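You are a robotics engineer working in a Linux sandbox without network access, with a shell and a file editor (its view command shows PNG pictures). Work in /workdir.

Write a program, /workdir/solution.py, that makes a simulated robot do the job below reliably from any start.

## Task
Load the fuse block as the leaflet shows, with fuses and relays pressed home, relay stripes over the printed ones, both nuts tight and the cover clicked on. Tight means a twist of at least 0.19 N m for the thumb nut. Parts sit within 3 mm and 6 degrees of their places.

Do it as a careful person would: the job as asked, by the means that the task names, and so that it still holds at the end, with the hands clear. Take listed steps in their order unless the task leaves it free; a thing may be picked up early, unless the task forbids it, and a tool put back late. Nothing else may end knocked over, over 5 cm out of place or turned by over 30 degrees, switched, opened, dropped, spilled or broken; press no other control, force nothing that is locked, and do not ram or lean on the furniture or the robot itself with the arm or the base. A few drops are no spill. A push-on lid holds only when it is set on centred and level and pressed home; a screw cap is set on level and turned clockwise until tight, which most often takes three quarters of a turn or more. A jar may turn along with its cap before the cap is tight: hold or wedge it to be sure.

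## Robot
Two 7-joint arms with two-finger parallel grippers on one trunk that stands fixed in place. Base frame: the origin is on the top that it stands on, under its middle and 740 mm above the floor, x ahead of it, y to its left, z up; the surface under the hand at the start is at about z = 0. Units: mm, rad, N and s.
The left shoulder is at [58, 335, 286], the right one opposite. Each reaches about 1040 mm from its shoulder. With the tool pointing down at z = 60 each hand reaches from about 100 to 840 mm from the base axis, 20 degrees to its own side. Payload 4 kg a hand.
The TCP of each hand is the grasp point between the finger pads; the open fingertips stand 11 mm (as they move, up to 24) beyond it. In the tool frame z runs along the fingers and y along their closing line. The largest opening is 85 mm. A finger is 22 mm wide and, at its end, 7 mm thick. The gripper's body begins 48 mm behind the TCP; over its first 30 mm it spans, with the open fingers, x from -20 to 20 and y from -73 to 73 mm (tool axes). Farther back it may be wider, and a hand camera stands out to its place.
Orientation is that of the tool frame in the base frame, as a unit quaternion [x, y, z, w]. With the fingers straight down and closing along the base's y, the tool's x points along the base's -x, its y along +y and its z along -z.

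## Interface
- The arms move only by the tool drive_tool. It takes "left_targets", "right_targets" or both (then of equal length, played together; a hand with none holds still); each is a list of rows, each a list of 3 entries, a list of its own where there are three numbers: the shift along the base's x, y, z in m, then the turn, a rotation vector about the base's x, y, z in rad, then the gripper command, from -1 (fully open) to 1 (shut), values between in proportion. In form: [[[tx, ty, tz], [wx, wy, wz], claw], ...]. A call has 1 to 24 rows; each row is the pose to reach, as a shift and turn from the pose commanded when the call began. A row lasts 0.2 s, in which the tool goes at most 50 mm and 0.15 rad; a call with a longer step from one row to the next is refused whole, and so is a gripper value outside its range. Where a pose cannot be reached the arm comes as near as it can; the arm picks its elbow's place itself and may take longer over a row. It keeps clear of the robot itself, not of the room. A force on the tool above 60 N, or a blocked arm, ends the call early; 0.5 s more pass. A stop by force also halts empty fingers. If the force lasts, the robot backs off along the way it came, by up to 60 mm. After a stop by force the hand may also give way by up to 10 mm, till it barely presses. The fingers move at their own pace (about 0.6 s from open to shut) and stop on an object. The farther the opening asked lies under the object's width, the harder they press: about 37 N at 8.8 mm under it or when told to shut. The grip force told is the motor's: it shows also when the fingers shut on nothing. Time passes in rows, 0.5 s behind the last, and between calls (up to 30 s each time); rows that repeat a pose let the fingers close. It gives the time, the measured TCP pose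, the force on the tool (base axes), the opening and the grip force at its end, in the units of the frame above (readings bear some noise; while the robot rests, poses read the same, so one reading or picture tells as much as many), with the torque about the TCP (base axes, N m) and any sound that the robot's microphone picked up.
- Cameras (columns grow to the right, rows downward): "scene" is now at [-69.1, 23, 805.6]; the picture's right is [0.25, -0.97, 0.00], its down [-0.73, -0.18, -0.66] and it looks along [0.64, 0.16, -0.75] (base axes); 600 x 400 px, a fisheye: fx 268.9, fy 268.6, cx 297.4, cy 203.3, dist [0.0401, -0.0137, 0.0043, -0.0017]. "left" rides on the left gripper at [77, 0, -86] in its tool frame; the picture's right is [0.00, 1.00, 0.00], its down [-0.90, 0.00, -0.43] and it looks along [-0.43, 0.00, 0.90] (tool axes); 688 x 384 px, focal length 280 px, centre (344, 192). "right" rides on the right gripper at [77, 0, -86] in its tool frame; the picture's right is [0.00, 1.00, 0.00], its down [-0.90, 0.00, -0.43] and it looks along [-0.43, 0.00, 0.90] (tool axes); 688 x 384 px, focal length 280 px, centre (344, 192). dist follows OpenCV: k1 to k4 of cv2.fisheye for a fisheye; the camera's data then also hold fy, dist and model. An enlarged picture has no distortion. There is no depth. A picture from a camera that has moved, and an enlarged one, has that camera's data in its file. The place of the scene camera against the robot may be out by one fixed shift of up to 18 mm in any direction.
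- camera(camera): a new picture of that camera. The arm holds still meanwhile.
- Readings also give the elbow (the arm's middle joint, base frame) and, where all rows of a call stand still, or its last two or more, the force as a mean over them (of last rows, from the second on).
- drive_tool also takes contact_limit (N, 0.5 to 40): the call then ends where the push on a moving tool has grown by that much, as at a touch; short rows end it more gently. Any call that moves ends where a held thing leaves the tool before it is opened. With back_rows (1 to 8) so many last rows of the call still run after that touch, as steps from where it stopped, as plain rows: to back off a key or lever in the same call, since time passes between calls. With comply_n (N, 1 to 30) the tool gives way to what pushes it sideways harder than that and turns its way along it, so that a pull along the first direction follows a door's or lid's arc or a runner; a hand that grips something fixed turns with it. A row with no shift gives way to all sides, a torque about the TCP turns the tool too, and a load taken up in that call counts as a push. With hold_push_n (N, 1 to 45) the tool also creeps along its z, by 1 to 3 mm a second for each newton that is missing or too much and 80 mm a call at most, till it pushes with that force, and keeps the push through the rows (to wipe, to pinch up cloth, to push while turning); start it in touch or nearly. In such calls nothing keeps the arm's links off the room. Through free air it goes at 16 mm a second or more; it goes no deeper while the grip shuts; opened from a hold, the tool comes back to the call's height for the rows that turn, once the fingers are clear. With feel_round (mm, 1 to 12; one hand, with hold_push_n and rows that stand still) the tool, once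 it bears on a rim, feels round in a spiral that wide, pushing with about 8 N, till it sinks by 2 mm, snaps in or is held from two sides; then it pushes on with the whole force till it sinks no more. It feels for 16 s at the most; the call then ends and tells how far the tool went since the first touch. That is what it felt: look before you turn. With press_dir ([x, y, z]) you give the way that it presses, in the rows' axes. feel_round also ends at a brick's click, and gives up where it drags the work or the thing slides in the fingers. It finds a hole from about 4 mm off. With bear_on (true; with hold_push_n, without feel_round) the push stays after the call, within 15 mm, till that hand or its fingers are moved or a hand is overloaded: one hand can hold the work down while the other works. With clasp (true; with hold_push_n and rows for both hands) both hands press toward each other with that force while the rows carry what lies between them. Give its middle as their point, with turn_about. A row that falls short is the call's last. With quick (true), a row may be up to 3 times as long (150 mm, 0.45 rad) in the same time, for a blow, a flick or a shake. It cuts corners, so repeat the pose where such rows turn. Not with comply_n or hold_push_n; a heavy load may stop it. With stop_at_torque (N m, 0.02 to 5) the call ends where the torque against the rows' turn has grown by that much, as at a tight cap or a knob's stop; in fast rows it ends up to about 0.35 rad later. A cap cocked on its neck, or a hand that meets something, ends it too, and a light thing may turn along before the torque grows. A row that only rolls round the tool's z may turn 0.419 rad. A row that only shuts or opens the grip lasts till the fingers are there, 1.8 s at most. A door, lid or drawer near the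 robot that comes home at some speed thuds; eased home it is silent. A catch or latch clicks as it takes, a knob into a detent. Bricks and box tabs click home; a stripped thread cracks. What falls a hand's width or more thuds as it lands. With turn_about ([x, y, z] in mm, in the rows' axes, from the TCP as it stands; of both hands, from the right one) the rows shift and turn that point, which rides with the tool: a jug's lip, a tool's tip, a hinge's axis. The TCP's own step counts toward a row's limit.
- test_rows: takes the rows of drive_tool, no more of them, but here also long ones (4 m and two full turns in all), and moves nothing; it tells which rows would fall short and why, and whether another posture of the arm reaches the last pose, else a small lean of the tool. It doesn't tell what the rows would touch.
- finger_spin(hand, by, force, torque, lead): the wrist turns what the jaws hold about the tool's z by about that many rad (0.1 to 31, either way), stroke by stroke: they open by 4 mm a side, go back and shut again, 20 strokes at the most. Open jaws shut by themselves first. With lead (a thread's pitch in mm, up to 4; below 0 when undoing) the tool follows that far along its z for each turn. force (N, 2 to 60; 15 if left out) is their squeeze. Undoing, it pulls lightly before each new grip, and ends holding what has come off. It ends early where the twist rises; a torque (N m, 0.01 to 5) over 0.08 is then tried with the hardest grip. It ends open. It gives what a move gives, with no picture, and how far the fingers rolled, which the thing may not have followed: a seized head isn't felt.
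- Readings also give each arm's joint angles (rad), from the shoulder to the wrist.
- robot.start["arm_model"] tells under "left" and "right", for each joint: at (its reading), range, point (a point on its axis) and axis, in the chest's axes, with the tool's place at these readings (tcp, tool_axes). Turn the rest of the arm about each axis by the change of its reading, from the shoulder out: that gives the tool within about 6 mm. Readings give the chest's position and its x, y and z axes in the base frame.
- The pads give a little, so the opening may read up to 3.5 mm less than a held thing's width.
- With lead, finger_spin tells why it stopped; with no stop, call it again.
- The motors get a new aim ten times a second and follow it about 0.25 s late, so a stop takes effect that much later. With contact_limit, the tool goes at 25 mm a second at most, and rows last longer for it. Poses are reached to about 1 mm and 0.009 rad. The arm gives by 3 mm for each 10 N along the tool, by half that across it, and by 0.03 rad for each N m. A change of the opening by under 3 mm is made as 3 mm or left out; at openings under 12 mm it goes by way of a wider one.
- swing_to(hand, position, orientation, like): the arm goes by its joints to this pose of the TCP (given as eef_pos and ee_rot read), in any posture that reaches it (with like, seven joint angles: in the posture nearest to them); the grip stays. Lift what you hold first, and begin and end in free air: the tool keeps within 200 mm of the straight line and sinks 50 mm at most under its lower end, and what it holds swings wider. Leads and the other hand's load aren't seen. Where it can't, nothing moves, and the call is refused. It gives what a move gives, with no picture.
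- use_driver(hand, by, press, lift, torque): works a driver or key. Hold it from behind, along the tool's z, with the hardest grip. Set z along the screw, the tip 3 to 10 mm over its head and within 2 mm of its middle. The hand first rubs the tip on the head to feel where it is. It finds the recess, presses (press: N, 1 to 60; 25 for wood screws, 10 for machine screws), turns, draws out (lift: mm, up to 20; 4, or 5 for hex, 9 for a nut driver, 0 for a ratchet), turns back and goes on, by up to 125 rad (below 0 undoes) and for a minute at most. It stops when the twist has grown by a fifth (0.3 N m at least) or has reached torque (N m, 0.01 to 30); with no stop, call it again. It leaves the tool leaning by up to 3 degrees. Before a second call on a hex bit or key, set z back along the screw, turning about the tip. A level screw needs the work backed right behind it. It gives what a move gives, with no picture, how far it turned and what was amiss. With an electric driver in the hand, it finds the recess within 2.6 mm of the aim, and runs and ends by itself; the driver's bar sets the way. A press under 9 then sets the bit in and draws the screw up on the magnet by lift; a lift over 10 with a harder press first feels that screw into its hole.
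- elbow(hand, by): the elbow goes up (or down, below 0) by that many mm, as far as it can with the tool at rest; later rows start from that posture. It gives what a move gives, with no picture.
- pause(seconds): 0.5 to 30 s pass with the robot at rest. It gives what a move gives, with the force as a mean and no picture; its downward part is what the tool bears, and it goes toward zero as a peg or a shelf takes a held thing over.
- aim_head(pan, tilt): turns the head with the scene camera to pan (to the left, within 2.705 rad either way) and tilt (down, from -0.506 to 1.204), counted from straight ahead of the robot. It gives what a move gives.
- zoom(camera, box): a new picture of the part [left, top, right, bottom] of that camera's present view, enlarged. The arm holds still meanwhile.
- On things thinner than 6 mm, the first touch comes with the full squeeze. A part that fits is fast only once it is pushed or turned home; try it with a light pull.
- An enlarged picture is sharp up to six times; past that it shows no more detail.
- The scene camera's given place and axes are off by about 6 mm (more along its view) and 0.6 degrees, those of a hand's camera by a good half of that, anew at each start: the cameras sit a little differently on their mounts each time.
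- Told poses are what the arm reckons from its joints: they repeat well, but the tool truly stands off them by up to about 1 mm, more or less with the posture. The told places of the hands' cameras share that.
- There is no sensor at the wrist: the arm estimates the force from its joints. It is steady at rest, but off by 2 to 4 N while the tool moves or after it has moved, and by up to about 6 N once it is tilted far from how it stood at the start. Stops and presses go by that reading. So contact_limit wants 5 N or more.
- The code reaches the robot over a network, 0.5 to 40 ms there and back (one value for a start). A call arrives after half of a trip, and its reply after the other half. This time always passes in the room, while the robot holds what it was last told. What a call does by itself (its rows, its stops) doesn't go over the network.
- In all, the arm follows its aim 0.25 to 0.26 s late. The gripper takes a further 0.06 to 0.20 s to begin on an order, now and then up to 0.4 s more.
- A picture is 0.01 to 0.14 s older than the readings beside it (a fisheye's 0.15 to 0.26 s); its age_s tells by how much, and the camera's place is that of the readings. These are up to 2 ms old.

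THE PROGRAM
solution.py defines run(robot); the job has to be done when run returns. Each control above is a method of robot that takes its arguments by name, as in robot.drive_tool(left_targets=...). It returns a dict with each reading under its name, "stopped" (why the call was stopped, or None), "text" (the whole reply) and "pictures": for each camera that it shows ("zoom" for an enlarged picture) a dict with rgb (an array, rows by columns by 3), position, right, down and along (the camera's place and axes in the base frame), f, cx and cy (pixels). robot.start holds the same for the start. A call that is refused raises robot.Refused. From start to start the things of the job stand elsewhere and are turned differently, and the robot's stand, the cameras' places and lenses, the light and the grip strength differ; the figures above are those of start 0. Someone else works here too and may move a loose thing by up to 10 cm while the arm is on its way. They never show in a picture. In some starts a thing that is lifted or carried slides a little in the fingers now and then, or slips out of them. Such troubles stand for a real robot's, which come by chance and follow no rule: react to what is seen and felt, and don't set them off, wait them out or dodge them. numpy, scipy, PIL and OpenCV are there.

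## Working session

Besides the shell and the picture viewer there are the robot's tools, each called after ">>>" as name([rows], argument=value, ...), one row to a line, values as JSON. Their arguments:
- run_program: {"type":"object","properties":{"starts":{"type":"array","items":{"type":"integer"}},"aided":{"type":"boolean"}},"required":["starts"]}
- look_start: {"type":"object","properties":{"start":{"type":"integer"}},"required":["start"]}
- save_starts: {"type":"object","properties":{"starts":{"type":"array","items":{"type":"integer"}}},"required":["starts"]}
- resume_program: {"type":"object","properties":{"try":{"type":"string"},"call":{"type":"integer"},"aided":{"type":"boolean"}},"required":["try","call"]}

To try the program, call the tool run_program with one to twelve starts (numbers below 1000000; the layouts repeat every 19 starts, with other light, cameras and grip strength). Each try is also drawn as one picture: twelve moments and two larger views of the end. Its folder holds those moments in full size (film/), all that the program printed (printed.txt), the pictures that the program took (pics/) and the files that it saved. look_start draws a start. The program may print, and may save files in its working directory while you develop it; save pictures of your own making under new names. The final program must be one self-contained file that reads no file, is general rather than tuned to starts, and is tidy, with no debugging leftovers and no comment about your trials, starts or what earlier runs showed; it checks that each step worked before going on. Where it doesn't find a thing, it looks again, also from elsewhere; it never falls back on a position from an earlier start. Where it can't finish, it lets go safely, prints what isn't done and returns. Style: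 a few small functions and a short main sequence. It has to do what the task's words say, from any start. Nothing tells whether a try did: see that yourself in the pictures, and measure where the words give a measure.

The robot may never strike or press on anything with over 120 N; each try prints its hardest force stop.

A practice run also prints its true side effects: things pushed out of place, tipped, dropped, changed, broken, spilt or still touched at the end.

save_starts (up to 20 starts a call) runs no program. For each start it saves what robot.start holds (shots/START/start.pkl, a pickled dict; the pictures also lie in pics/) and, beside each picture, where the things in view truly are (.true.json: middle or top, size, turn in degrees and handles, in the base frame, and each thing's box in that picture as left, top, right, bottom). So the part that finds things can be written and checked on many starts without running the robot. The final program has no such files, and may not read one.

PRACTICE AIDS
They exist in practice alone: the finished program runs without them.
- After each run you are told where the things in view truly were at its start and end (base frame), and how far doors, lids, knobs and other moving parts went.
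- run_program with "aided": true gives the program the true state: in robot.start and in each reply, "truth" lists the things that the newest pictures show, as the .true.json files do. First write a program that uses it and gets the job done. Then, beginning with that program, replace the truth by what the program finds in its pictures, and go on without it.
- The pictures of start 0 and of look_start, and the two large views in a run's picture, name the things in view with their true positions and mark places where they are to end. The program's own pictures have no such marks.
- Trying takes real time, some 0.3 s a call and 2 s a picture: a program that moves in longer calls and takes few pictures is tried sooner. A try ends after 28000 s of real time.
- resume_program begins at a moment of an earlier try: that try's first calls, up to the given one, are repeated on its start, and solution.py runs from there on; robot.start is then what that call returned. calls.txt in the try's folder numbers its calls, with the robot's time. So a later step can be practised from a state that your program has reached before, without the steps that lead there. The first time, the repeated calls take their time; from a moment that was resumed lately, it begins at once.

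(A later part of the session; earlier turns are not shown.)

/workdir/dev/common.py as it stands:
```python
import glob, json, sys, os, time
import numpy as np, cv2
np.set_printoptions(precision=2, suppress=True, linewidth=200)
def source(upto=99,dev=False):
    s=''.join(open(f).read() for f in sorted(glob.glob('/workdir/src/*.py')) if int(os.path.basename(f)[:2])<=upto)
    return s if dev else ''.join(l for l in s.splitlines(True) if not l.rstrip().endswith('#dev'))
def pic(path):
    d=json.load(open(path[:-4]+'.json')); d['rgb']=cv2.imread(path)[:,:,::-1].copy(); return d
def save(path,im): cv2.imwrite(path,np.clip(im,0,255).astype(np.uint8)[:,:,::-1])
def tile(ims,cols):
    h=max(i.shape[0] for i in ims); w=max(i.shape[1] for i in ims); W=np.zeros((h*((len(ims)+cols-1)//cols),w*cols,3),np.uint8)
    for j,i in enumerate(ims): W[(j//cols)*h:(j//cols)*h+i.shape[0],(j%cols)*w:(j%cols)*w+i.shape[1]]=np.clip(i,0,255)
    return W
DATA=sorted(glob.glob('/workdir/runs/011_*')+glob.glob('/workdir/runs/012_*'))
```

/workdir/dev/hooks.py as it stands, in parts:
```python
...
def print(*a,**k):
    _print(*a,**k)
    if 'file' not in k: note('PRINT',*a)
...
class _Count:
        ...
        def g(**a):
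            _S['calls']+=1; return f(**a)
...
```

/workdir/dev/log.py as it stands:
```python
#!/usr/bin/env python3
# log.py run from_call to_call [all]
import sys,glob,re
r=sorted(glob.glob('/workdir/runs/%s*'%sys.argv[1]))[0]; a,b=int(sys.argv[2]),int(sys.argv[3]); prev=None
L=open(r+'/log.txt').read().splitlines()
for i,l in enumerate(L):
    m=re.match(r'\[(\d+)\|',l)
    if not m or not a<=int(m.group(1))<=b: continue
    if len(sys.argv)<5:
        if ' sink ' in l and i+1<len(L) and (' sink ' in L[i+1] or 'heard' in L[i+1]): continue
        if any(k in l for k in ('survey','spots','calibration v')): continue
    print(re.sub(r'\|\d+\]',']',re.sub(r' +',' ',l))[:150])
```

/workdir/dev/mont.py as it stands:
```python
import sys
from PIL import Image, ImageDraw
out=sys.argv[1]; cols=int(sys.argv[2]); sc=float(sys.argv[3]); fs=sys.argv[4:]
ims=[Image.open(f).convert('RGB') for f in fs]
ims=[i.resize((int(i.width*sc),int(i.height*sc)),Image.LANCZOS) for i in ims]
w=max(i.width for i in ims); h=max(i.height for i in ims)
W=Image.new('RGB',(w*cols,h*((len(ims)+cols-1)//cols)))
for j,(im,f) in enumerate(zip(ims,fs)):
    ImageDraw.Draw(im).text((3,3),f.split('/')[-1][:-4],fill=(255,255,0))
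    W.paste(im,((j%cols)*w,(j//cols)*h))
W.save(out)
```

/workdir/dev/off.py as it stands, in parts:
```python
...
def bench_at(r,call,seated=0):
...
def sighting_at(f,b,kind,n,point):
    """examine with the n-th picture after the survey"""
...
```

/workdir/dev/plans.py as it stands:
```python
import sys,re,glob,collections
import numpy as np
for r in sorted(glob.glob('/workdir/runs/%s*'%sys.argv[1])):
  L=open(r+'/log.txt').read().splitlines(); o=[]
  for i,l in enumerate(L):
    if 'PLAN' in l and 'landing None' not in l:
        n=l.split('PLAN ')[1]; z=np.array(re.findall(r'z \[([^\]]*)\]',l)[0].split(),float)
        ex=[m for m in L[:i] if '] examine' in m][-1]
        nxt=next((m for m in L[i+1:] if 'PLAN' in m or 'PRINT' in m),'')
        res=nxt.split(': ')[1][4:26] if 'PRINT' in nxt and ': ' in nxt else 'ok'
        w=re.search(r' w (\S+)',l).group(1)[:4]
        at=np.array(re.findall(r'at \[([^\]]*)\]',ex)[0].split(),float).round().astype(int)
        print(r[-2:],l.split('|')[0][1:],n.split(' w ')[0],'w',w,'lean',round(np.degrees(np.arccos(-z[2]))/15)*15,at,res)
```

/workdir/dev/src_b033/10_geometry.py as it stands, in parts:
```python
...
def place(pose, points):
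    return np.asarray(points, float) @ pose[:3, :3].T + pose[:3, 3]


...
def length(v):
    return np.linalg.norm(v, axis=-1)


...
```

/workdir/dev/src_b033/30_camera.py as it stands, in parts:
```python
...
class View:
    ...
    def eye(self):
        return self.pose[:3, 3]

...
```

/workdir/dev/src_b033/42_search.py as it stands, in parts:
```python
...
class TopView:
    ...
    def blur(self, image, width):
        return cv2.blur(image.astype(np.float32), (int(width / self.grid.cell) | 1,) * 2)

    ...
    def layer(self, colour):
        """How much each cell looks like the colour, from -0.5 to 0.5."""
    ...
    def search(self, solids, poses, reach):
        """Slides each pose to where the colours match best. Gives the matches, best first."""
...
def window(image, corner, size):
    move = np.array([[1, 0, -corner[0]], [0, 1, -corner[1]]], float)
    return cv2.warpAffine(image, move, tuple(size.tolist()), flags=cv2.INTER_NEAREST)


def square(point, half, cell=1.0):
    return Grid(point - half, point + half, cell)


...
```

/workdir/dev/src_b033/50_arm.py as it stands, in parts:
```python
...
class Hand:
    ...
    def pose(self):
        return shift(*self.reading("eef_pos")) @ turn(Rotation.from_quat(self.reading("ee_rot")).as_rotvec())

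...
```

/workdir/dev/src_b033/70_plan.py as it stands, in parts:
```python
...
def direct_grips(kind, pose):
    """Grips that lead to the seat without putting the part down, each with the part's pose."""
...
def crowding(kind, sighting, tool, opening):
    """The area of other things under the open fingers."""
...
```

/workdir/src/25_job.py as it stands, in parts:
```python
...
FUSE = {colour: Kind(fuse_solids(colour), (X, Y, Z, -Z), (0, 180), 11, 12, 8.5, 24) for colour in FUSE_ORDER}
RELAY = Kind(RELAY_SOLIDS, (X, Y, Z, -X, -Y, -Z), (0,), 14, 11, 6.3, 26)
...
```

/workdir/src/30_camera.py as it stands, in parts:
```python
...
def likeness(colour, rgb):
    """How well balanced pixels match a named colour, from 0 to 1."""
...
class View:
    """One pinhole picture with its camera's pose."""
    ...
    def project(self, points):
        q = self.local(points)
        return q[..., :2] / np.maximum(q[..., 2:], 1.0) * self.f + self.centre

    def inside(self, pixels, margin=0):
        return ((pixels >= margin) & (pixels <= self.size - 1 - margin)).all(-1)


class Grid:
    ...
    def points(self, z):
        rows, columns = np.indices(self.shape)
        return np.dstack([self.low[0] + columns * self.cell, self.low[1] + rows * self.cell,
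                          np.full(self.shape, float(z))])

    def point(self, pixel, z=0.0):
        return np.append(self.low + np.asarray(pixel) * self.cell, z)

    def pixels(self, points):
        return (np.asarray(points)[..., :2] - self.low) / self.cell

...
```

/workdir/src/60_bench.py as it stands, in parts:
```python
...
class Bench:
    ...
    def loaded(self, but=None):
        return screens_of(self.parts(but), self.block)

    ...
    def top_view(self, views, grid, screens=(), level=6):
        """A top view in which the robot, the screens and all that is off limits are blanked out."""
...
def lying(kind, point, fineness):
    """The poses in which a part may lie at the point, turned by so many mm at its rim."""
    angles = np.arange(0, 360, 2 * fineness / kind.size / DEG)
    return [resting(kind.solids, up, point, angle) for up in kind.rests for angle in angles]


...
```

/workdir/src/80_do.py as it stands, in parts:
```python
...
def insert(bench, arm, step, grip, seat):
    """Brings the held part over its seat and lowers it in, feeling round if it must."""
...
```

```bash
cd /workdir; cat > dev/t20.py <<'P'
import sys; sys.path.insert(0,'/workdir/dev')
from off import *
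f,b=bench_at('033_start31',403,6); kind=FUSE['green']; P=np.array([343,302,0.])
tops=[b.top]; ims=[]
for k in f.later[:10]:
    v=View(pic(f.pics[k]),b.arms[0].gains); c=v.eye+v.pose[:3,2]*(-v.eye[2]/v.pose[2,2])
    if v.inside(v.project(P+(0,0,30))): tops.append(b.top_view([v],square(c,260,1.5),b.loaded())); px=v.project(P+(0,0,30)).astype(int); ims.append(cv2.resize(window(v.rgb,px-50,np.array([100,100])),None,fx=4,fy=4,interpolation=cv2.INTER_CUBIC))
for top in tops:
    colour, clear = top.layer(kind.solids[0].colour) + 0.5 * top.seen, 0.3 + top.blur(top.layer("table") > 0, 60)
    response = (top.blur(colour, kind.size / 5 + 6) - top.blur(colour, 3 * kind.size)) * clear
    near=length(top.grid.points(0)-P)<45; cell=cv2.minMaxLoc(response*near)[3]
    m=top.search(kind.solids, lying(kind, top.grid.point(cell), 9), 0.35 * kind.size)[0]
    print(round(response[cell[::-1]],2),top.grid.point(cell),round(m.share,2),round(m.score),'next elsewhere',round((response*~near).max(),2))
    ims.append(cv2.resize(window(top.rgb,np.array(cell)-33,np.array([66,66])),(400,400),interpolation=cv2.INTER_CUBIC))
save('pics/m.png',tile(ims,4))
P
python3 dev/t20.py
```

```text
find 0.72
find 0.78
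0.7 [355.5 317.5   0. ] 0.13 62 next elsewhere 0.27
0.57 [344.67 292.09   0.  ] 0.05 29 next elsewhere 0.01
0.0 [ -88.41 -260.89    0.  ] 0.01 11 next elsewhere 0.02
0.0 [-88.26 -31.65   0.  ] 0.0 0 next elsewhere 0.06
0.71 [344.57 323.34   0.  ] 0.07 34 next elsewhere 0.11
0.54 [337.85 295.49   0.  ] -0.24 -90 next elsewhere 0.0
```

```bash
cd /workdir; python3 dev/log.py 033_start21 885 930 all | cut -c1-150; python3 dev/log.py 033_start28 1235 1290 | cut -c1-150; python3 dev/log.py 033_start32 605 665 | cut -c1-150
```

```text
[886] spots 162@54,1 139@123,-255 103@39,19 90@159,-143 85@34,-21 69@132,-258
[889] examine d143 q 0.23 at [72.9 18.9 49. ] up [0. 0. 1.] 57.82 0.06646893 22
[896] examine d144 q 0.54 at [ 120.4 -264.4 13.9] up [1. 0. 0.] 650.72 0.62200946 0
[896] PLAN relay 3 right w 38.01 m 3 z [-0.66 -0.26 -0.71] landing (array([ 101., -161., 14.]), array([1., 0., 0.]))
[905] call right drive_tool right hand out of reach, approached as far as the arm can: row 1 (row 1: the arm would meet the robot's body; short by 11.
[906] pick d145 q 0.32 at [ 124.7 -263.7 15.5] up [1. 0. 0.] 2 [ 0.99 0.1 -0.12]
[906] PRINT relay 3: the part is no longer there
[913] survey d146 [329.2 19.3 0. 0. 0. -89.9] cpu 77.98
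[913] spots 560@130,-269 401@126,-267
[917] examine d147 q 0.55 at [ 119.7 -263.9 13.9] up [1. 0. 0.] 629.28 0.5823952 0
[917] PLAN relay 3 right w 38.01 m 6 z [-0.65 -0.27 -0.71] landing (array([ 101., -161., 14.]), array([1., 0., 0.]))
[926] call right drive_tool right hand out of reach, approached as far as the arm can: row 1 (row 1: the arm would meet the robot's body; short by 11.
[927] pick d148 q 0.28 at [ 122.6 -264.4 13.3] up [1. 0. 0.] 2 [ 0.99 0.11 -0.07]
[927] PRINT relay 3: the part is no longer there
[1242] examine d212 q 0.72 at [ 246.6 -416.8 13.9] up [1. 0. 0.] 575.25 0.8374651 0
[1242] PLAN relay 3 right w 27.7 m 6 z [-0.18 0.18 -0.97] landing (array([ 320., -483., 14.]), array([1., 0., 0.]))
[1245] pick d213 q 0.77 at [ 247.8 -416.5 13.8] up [1. 0. 0.] 1 [ 1. -0. 0.01]
[1247] call right drive_tool stopped in row 9 (right hand): CONTACT
[1247] PRINT relay 3: the fingers came down on something
[1257] examine d215 q 0.74 at [ 246.4 -416.8 13.9] up [1. 0. 0.] 569.59 0.8300002 0
[1257] PLAN relay 3 right w 38.01 m 3 z [-0.36 -0.35 -0.87] landing (array([ 329., -461., 14.]), array([1., 0., 0.]))
[1261] pick d216 q 0.65 at [ 247.2 -415.1 13.6] up [1. 0. 0.] 1 [ 1. -0. 0.]
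[1263] call right drive_tool stopped in row 8 (right hand): CONTACT
[1263] PRINT relay 3: the fingers came down on something
[1273] examine d218 q 0.67 at [ 246.8 -416.9 13.9] up [1. 0. 0.] 572.84 0.8285193 0
[1273] PLAN relay 3 left w 38.01 m 6 z [-0.35 -0.35 -0.87] landing (array([ 337., -470., 14.]), array([1., 0., 0.]))
[1279] pick d219 q 0.59 at [ 248.2 -415.2 13.8] up [1. 0. 0.] 1 [1. 0. 0.01]
[1281] call left drive_tool stopped in row 9 (left hand): CONTACT
[1281] PRINT relay 3: the fingers came down on something
[607] examine d095 q 0.98 at [488.6 250.3 4.7] up [1. 0. 0.] 451.36 0.8037828 0
[607] PLAN blue fuse 9 right w 34.3 m 6 z [ 0.48 -0.15 -0.87] landing (array([538., 302., 5.]), array([1., 0., 0.]))
[615] pick d096 q 0.86 at [487.7 249.3 4.8] up [1. 0. 0.] 1 [ 1. -0. 0.]
[618] PRINT blue fuse 9: the fingers missed the part
[631] examine d098 q 0.98 at [486. 243.6 4.6] up [1. 0. 0.] 442.49 0.7816424 0
[631] PLAN blue fuse 9 right w 34.3 m 6 z [ 0.66 -0.24 -0.71] landing (array([470., 359., 5.]), array([1., 0., 0.]))
[640] pick d099 q 0.43 at [484.7 244.4 4.5] up [1. 0. 0.] 2 [ 1. -0.02 -0.01]
[640] PRINT blue fuse 9: the part is no longer there
[652] examine d101 q 0.97 at [486. 243.9 4.6] up [1. 0. 0.] 444.69 0.79182017 0
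[652] PLAN blue fuse 9 right w 34.3 m 6 z [ 0.67 -0.24 -0.71] landing (array([470., 359., 5.]), array([1., 0., 0.]))
[661] pick d102 q 0.42 at [485.9 244.7 3.9] up [1. 0. 0.] 2 [ 1. -0.04 -0.01]
[661] PRINT blue fuse 9: the part is no longer there
```

```bash
cd /workdir; python3 dev/mont.py pics/m.png 3 0.75 runs/033_start21/d14[45]_* runs/033_start28/d21[2369]_* runs/033_start32/d09[569]_*
```

```text
(no output)
```

View /workdir/pics/m.png

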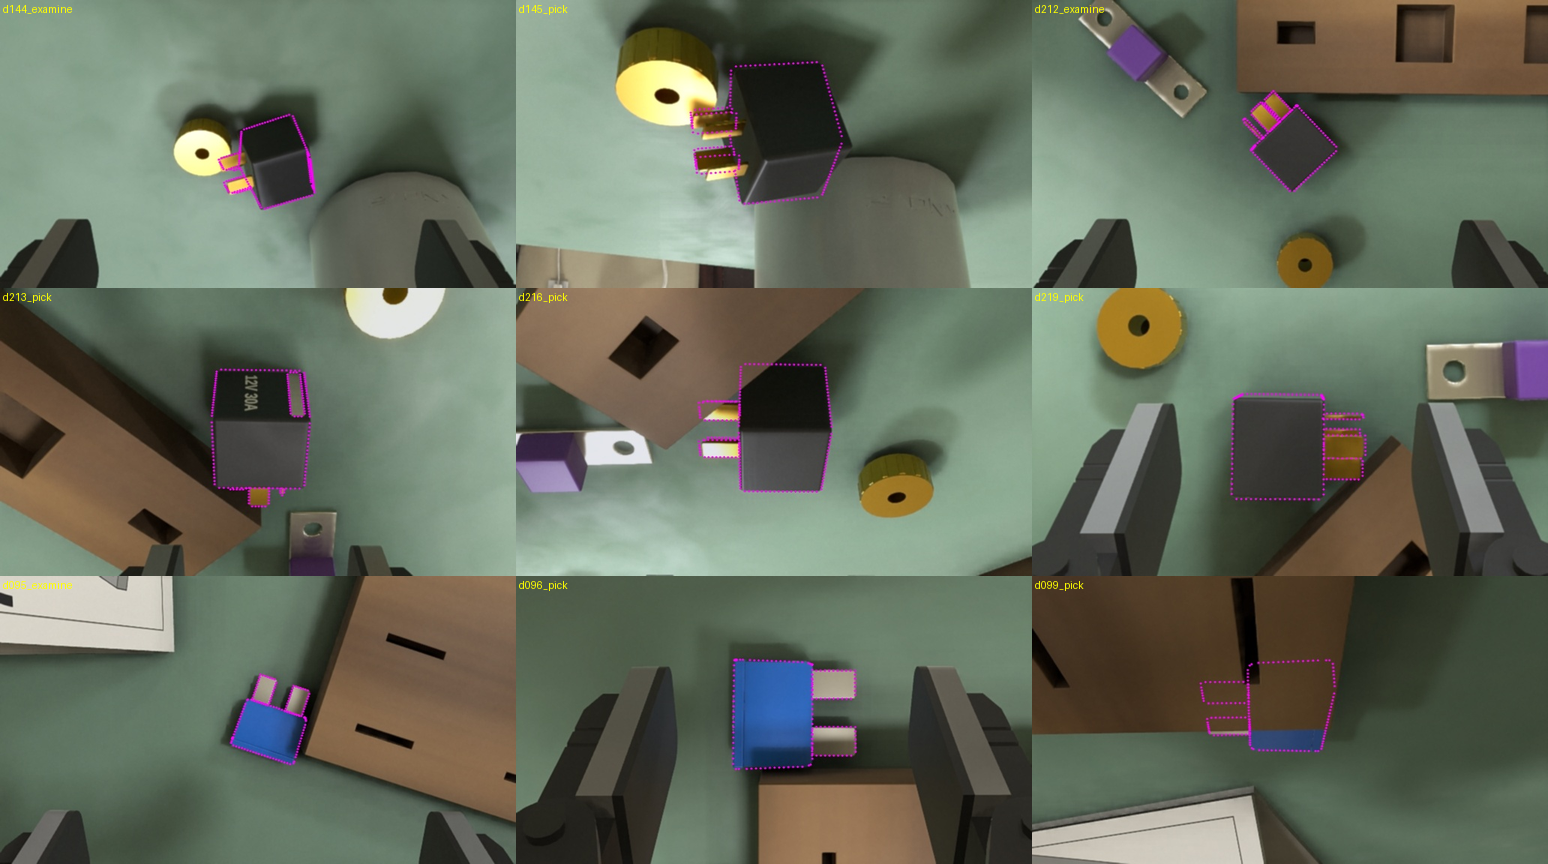

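```bash
cd /workdir; python3 dev/plans.py 033 | cut -c1-170 | head -90
```

```text
21 245 blue fuse 4 right w 34.3 lean 15 [122 225   5] ok
21 463 green fuse 7 left w 30.0 lean 45 [122  66  11] ok
21 595 blue fuse 9 right w 30.0 lean 15 [173 296   5] ok
21 896 relay 3 right w 38.0 lean 45 [ 120 -264   14] part is no longer ther
21 917 relay 3 right w 38.0 lean 45 [ 120 -264   14] part is no longer ther
21 938 relay 3 right w 38.0 lean 45 [ 120 -264   14] part is no longer ther
21 960 relay 3 right w 38.0 lean 45 [ 120 -264   14] part is no longer ther
21 1121 relay 3 right w 38.0 lean 45 [ 120 -264   14] part is no longer ther
21 1284 relay 3 right w 38.0 lean 45 [ 120 -264   14] part is no longer ther
21 1350 nut 1 left w 26.0 lean 15 [ 125 -230    7] ok
21 1721 nut 2 right w 26.0 lean 45 [ 342 -202    7] fingers came down on s
21 1740 nut 2 right w 26.0 lean 15 [ 342 -203    7] ok
21 1834 nut 2 right w 26.0 lean 45 [ 240 -451    7] part is no longer ther
21 1849 nut 2 right w 26.0 lean 15 [ 241 -451   15] part is no longer ther
21 1863 nut 2 right w 26.0 lean 45 [ 240 -451    7] part is no longer ther
21 1878 nut 2 right w 26.0 lean 15 [ 241 -451   15] part is no longer ther
24 253 green fuse 3 left w 34.3 lean 0 [439  40   5] ok
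24 289 green fuse 3 left w 30.0 lean 0 [602 257   5] ok
24 372 blue fuse 4 right w 30.0 lean 0 [114  81   5] ok
24 852 relay 2 right w 38.0 lean 0 [ 439 -213   14] ok
24 1376 nut 2 right w 26.0 lean 15 [ 294 -345    7] ok
24 1745 fuse puller right w 18.0 lean 15 [ 230 -352   26] part is not in sight
27 161 green fuse 3 left w 30.0 lean 15 [278 379   5] ok
27 278 yellow fuse 5 left w 30.0 lean 0 [417 212   5] ok
27 1972 relay 1 right w 27.7 lean 0 [ 428 -151   14] ok
27 1992 relay 1 right w 38.0 lean 0 [ 499 -260   14] ok
27 2012 relay 1 right w 38.0 lean 0 [ 440 -320   14] ok
27 2032 relay 1 right w 38.0 lean 0 [ 500 -380   14] ok
27 2069 relay 2 right w 38.0 lean 0 [124 -35  14] ok
27 2097 relay 2 right w 38.0 lean 0 [110 100  14] ok
27 2305 relay 1 left w 27.7 lean 30 [324  33  25] part is no longer ther
27 2369 relay 1 left w 27.7 lean 30 [326  74  25] part is no longer ther
27 2438 relay 1 left w 27.7 lean 30 [326  75  25] part is no longer ther
27 2520 relay 1 left w 27.7 lean 30 [326  74  25] fingers came down on s
28 45 yellow fuse 1 right w 30.0 lean 0 [ 496 -228    5] ok
28 644 green fuse 7 right w 30.0 lean 0 [ 84 104   5] ok
28 1164 relay 2 right w 27.7 lean 0 [ 378 -418   14] ok
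28 1242 relay 3 right w 27.7 lean 15 [ 247 -417   14] fingers came down on s
28 1257 relay 3 right w 38.0 lean 30 [ 246 -417   14] fingers came down on s
28 1273 relay 3 left w 38.0 lean 30 [ 247 -417   14] fingers came down on s
28 1292 relay 3 right w 27.7 lean 45 [ 247 -418   14] ok
28 1377 main link right w 18.0 lean 30 [ 174 -374    8] ok
28 1427 nut 1 right w 26.0 lean 15 [ 252 -472    7] ok
28 2300 fuse puller right w 18.0 lean 45 [ 147 -259   12] part is no longer ther
28 2324 fuse puller right w 12.0 lean 45 [ 148 -258   12] part is no longer ther
28 2345 fuse puller right w 18.0 lean 45 [ 147 -259   12] part is no longer ther
28 2369 fuse puller right w 12.0 lean 45 [ 147 -259   12] part is no longer ther
28 2479 fuse puller right w 18.0 lean 45 [ 147 -259   12] part is no longer ther
28 2503 fuse puller right w 12.0 lean 45 [ 148 -258   12] part is no longer ther
28 2525 fuse puller right w 12.0 lean 45 [ 148 -258   12] part is no longer ther
29 351 blue fuse 4 left w 30.0 lean 0 [354 255   5] fingers came down on s
29 366 blue fuse 4 left w 30.0 lean 0 [399 257   5] ok
29 1139 blue fuse 9 left w 30.0 lean 0 [350 257   5] ok
29 1795 relay 2 right w 27.7 lean 0 [477 -55  14] ok
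29 1816 relay 2 right w 38.0 lean 0 [ 531 -172   14] ok
29 1895 relay 3 right w 27.7 lean 0 [142 -20  14] ok
29 1922 relay 3 left w 38.0 lean 0 [141  67  14] ok
29 2727 fuse puller left w 18.0 lean 45 [250  24  12] part is no longer ther
29 2744 fuse puller left w 18.0 lean 45 [251  24  12] part is no longer ther
29 2761 fuse puller left w 18.0 lean 45 [250  24  12] part is no longer ther
29 2778 fuse puller left w 18.0 lean 45 [250  24  12] fingers came down on s
29 2795 fuse puller left w 18.0 lean 45 [251  24  12] part is no longer ther
29 2812 fuse puller left w 18.0 lean 45 [251  24  12] part is no longer ther
29 2829 fuse puller left w 18.0 lean 45 [251  24  12] part is no longer ther
29 2846 fuse puller left w 18.0 lean 45 [250  24  12] part is no longer ther
30 568 relay 1 right w 38.0 lean 0 [145 -86  14] ok
30 650 relay 2 right w 38.0 lean 0 [ 347 -383   14] ok
31 2683 nut 2 left w 26.0 lean 15 [ 124 -206    7] ok
31 2868 nut 2 right w 26.0 lean 15 [ 240 -449   16] part is no longer ther
31 2996 nut 2 right w 26.0 lean 15 [ 243 -453   16] part is no longer ther
32 213 blue fuse 4 right w 34.3 lean 0 [269 314   5] ok
32 289 yellow fuse 5 left w 34.3 lean 45 [360 313   5] fingers missed the par
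32 315 yellow fuse 5 left w 34.3 lean 0 [354 317   5] ok
32 405 orange fuse 6 left w 30.0 lean 45 [156 337   5] ok
32 541 red fuse 8 left w 30.0 lean 30 [211 393   5] ok
32 607 blue fuse 9 right w 34.3 lean 30 [489 250   5] fingers missed the par
32 631 blue fuse 9 right w 34.3 lean 45 [486 244   5] part is no longer ther
32 652 blue fuse 9 right w 34.3 lean 45 [486 244   5] part is no longer ther
32 673 blue fuse 9 right w 34.3 lean 45 [486 244   5] part is no longer ther
32 695 blue fuse 9 right w 34.3 lean 45 [486 244   5] part is no longer ther
32 716 blue fuse 9 right w 34.3 lean 45 [486 244   5] part is no longer ther
32 737 blue fuse 9 right w 34.3 lean 45 [486 244   5] ped in row 3 (right ha
32 762 blue fuse 9 right w 34.3 lean 45 [486 238   5] fingers missed the par
32 787 relay 1 left w 38.0 lean 0 [ 161 -159   14] ok
32 954 main link right w 18.0 lean 30 [ 168 -336    8] ok
33 234 blue fuse 4 left w 30.0 lean 0 [495 209   5] ok
33 401 green fuse 7 left w 30.0 lean 0 [460 206   5] ok
33 534 blue fuse 9 left w 34.3 lean 0 [285 163   5] ok
33 606 relay 1 right w 27.7 lean 0 [ 386 -224   14] ok
33 626 relay 1 right w 38.0 lean 0 [ 441 -292   14] ok
```

```bash
cd /workdir; python3 dev/log.py 033_start27 1980 2060 all | cut -c1-130 | grep -E "survey|examine|PLAN"; cat > dev/t21.py <<'P'
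import sys; sys.path.insert(0,'/workdir/dev')
from off import *
ims=[]
for r,c,n,kind,pt in eval(sys.argv[1]):
    f,b=bench_at(r,c,0); s=sighting_at(f,b,kind,n,pt)
    if s is None: continue
    print([round(crowding(kind,s,p@g.tool,g.width+2*m)) for p,g in direct_grips(kind,s.pose) for m in (6,3)])
    t=s.top; im=t.rgb.copy(); tk=t.layer('bare')<0.01; im2=im.copy(); im2[tk]=im2[tk]*.5+(127,0,0)
    ims+= [cv2.resize(i,None,fx=2.2,fy=2.2) for i in (im,im2)]
save('pics/m.png',tile(ims,4))
P
```

```text
[1989] survey d193 [274.3 31.1 0. -0. -0. -92.5] cpu 139.1
[1992] examine d194 q 0.87 at [ 499.4 -259.6 13.7] up [1. 0. 0.] 517.42 0.78444153 0
[1992] PLAN relay 1 right w 38.01 m 6 z [ 0. -0.01 -1. ] landing (array([ 440., -333., 14.]), array([1., 0., 0.]))
[2009] survey d196 [274.4 31. 0. -0. -0. -92.5] cpu 143.99
[2012] examine d197 q 0.81 at [ 439.6 -320.2 13.7] up [1. 0. 0.] 496.43 0.7403816 0
[2012] PLAN relay 1 right w 38.01 m 6 z [ 0. -0.01 -1. ] landing (array([ 500., -393., 14.]), array([1., 0., 0.]))
[2029] survey d199 [274.3 31.1 0. -0. -0. -92.5] cpu 148.69
[2032] examine d200 q 0.83 at [ 499.5 -380.1 13.8] up [1. 0. 0.] 510.76 0.77445894 0
[2032] PLAN relay 1 right w 38.01 m 6 z [ 0. -0. -1.] landing (array([ 479., -329., 14.]), array([1., 0., 0.]))
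[2049] survey d202 [274.3 31.1 0. -0. -0. -92.5] cpu 154.03
[2052] examine d203 q 0.78 at [ 470.2 -319.6 13.8] up [1. 0. 0.] 557.02 0.8369876 0
[2052] PLAN relay 2 right w 27.7 m 6 z [ 0. -0. -1.] landing None
```

```bash
cd /workdir; python3 dev/t21.py "[('033_start27',1989,0,RELAY,(499,-260,0)),('033_start27',2009,0,RELAY,(440,-320,0)),('033_start27',2029,0,RELAY,(499,-380,0)),('033_start29',1813,0,RELAY,(531,-172,0))]" 2>&1 | grep -v -E "^find|spots"
```

```text
examine q 0.95 [ 498.3 -258.9   13.8] [1. 0. 0.] 523.3796997070312 0.7846772 0
[74, 51, 74, 51]
examine q 0.84 [ 438.6 -319.5   13.8] [1. 0. 0.] 547.8350219726562 0.8264218 0
[66, 64, 66, 64]
examine q 0.92 [ 498.9 -379.    13.8] [1. 0. 0.] 555.2772827148438 0.8569755 0
[59, 52, 59, 52]
examine q 0.85 [ 531.  -172.1   13.8] [1. 0. 0.] 553.1064453125 0.8340593 0
[58, 44, 58, 44]
```

View /workdir/pics/m.png

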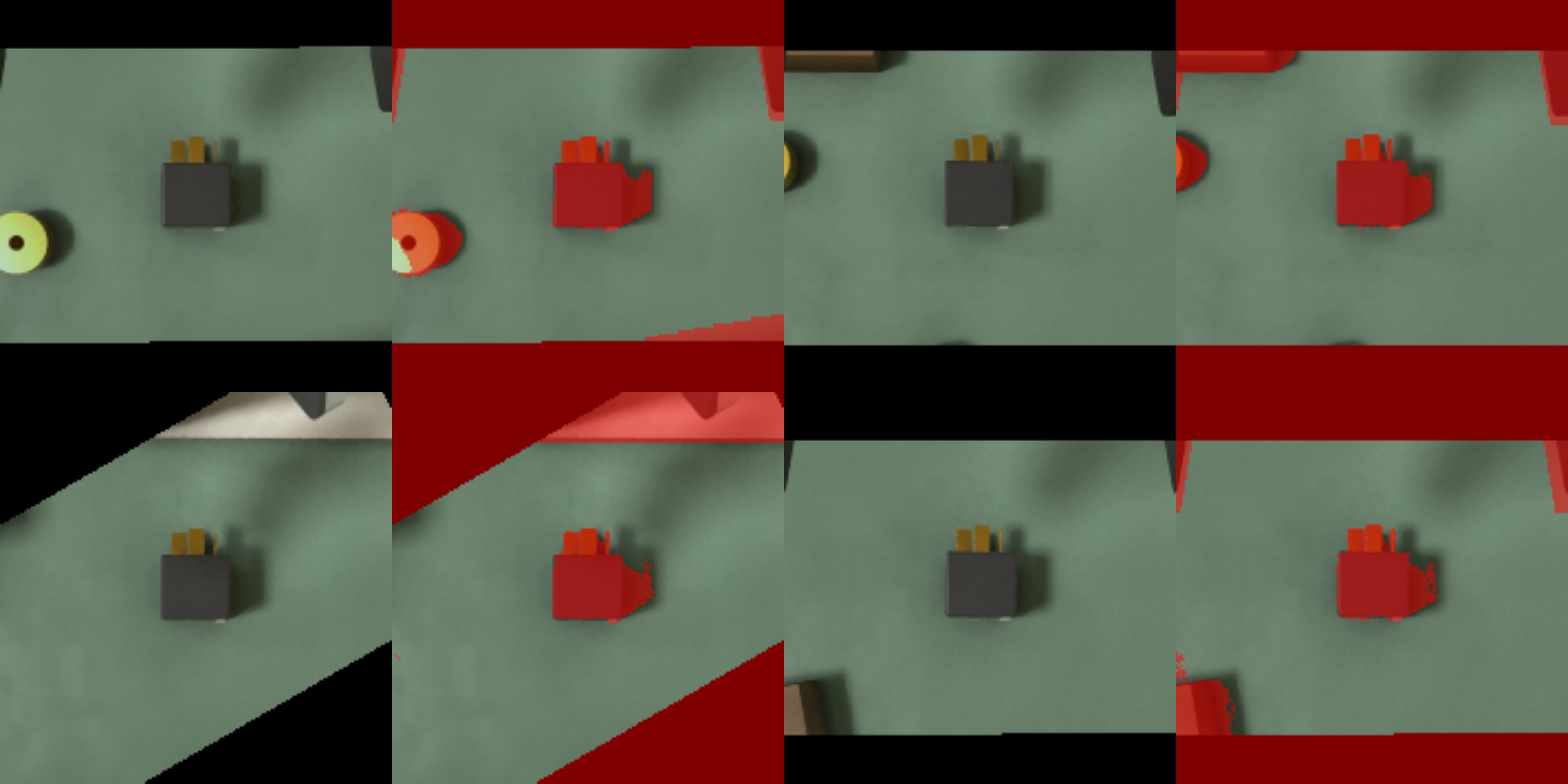

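```bash
cd /workdir; cat > dev/t22.py <<'P'
import sys; sys.path.insert(0,'/workdir/dev')
from off import *
for r,c,n,kind,pt in [('033_start27',1989,0,RELAY,(499,-260,0)),('033_start29',1813,0,RELAY,(531,-172,0)),('033_start28',1239,0,RELAY,(247,-417,0))]:
    f,b=bench_at(r,c,0); s=sighting_at(f,b,kind,n,pt); t=s.top; m=t.grid.pixels(place(s.pose,kind.middle)).round().astype(int)
    row=t.rgb[m[1],m[0]+8:m[0]+36:3]; print(*['%d/%.2f/%d'%tuple(x) for x in cv2.cvtColor(row[None],cv2.COLOR_RGB2HSV)[0]]); print(likeness('bare',row[None]).round(2))
    hsv=cv2.cvtColor(t.rgb,cv2.COLOR_RGB2HSV); dark=(hsv[...,2]<75)&t.seen&(hsv[...,2]>5); print(np.histogram(hsv[dark][:,0],np.arange(0,361,15))[0])
P
python3 dev/t22.py | grep -v -E "^find|spots"
```

```text
examine q 0.95 [ 498.3 -258.9   13.8] [1. 0. 0.] 523.3796997070312 0.7846772 0
35/0.06/57 41/0.06/57 39/0.06/56 75/0.29/36 79/0.30/42 80/0.29/49 84/0.31/52 85/0.29/54 110/0.19/91 120/0.17/115
[[0.   0.   0.   0.   0.03 0.13 0.24 0.3  0.99 1.  ]]
[  1  53 392 439 133 336 181  76   2   0   0   0   0   0   0   0   0   0   0   0   0   0   0   0]
examine q 0.85 [ 531.  -172.1   13.8] [1. 0. 0.] 553.1064453125 0.8340593 0
55/0.06/57 35/0.06/60 36/0.06/58 76/0.28/36 89/0.29/47 89/0.28/53 93/0.27/56 89/0.27/61 111/0.19/92 120/0.18/115
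[[0.   0.   0.   0.   0.22 0.4  0.58 0.6  0.99 1.  ]]
[  8  60 454 346 225 269 463  75   6   0   0   0   0   0   0   0   0   0   0   0   0   0   0   0]
examine q 0.63 [ 248.5 -416.    13.8] [1. 0. 0.] 528.272705078125 0.76923585 0
59/0.06/66 53/0.06/65 40/0.07/64 47/0.05/62 86/0.27/56 94/0.24/65 105/0.20/90 113/0.18/104 116/0.18/111 119/0.17/120
[[0.   0.   0.   0.   0.38 0.77 0.96 1.   1.   1.  ]]
[  0 119 384 565 274 452 367 100  54   9   0   0   0   0   0   0   0   0   2   7   5   1   0   0]
```

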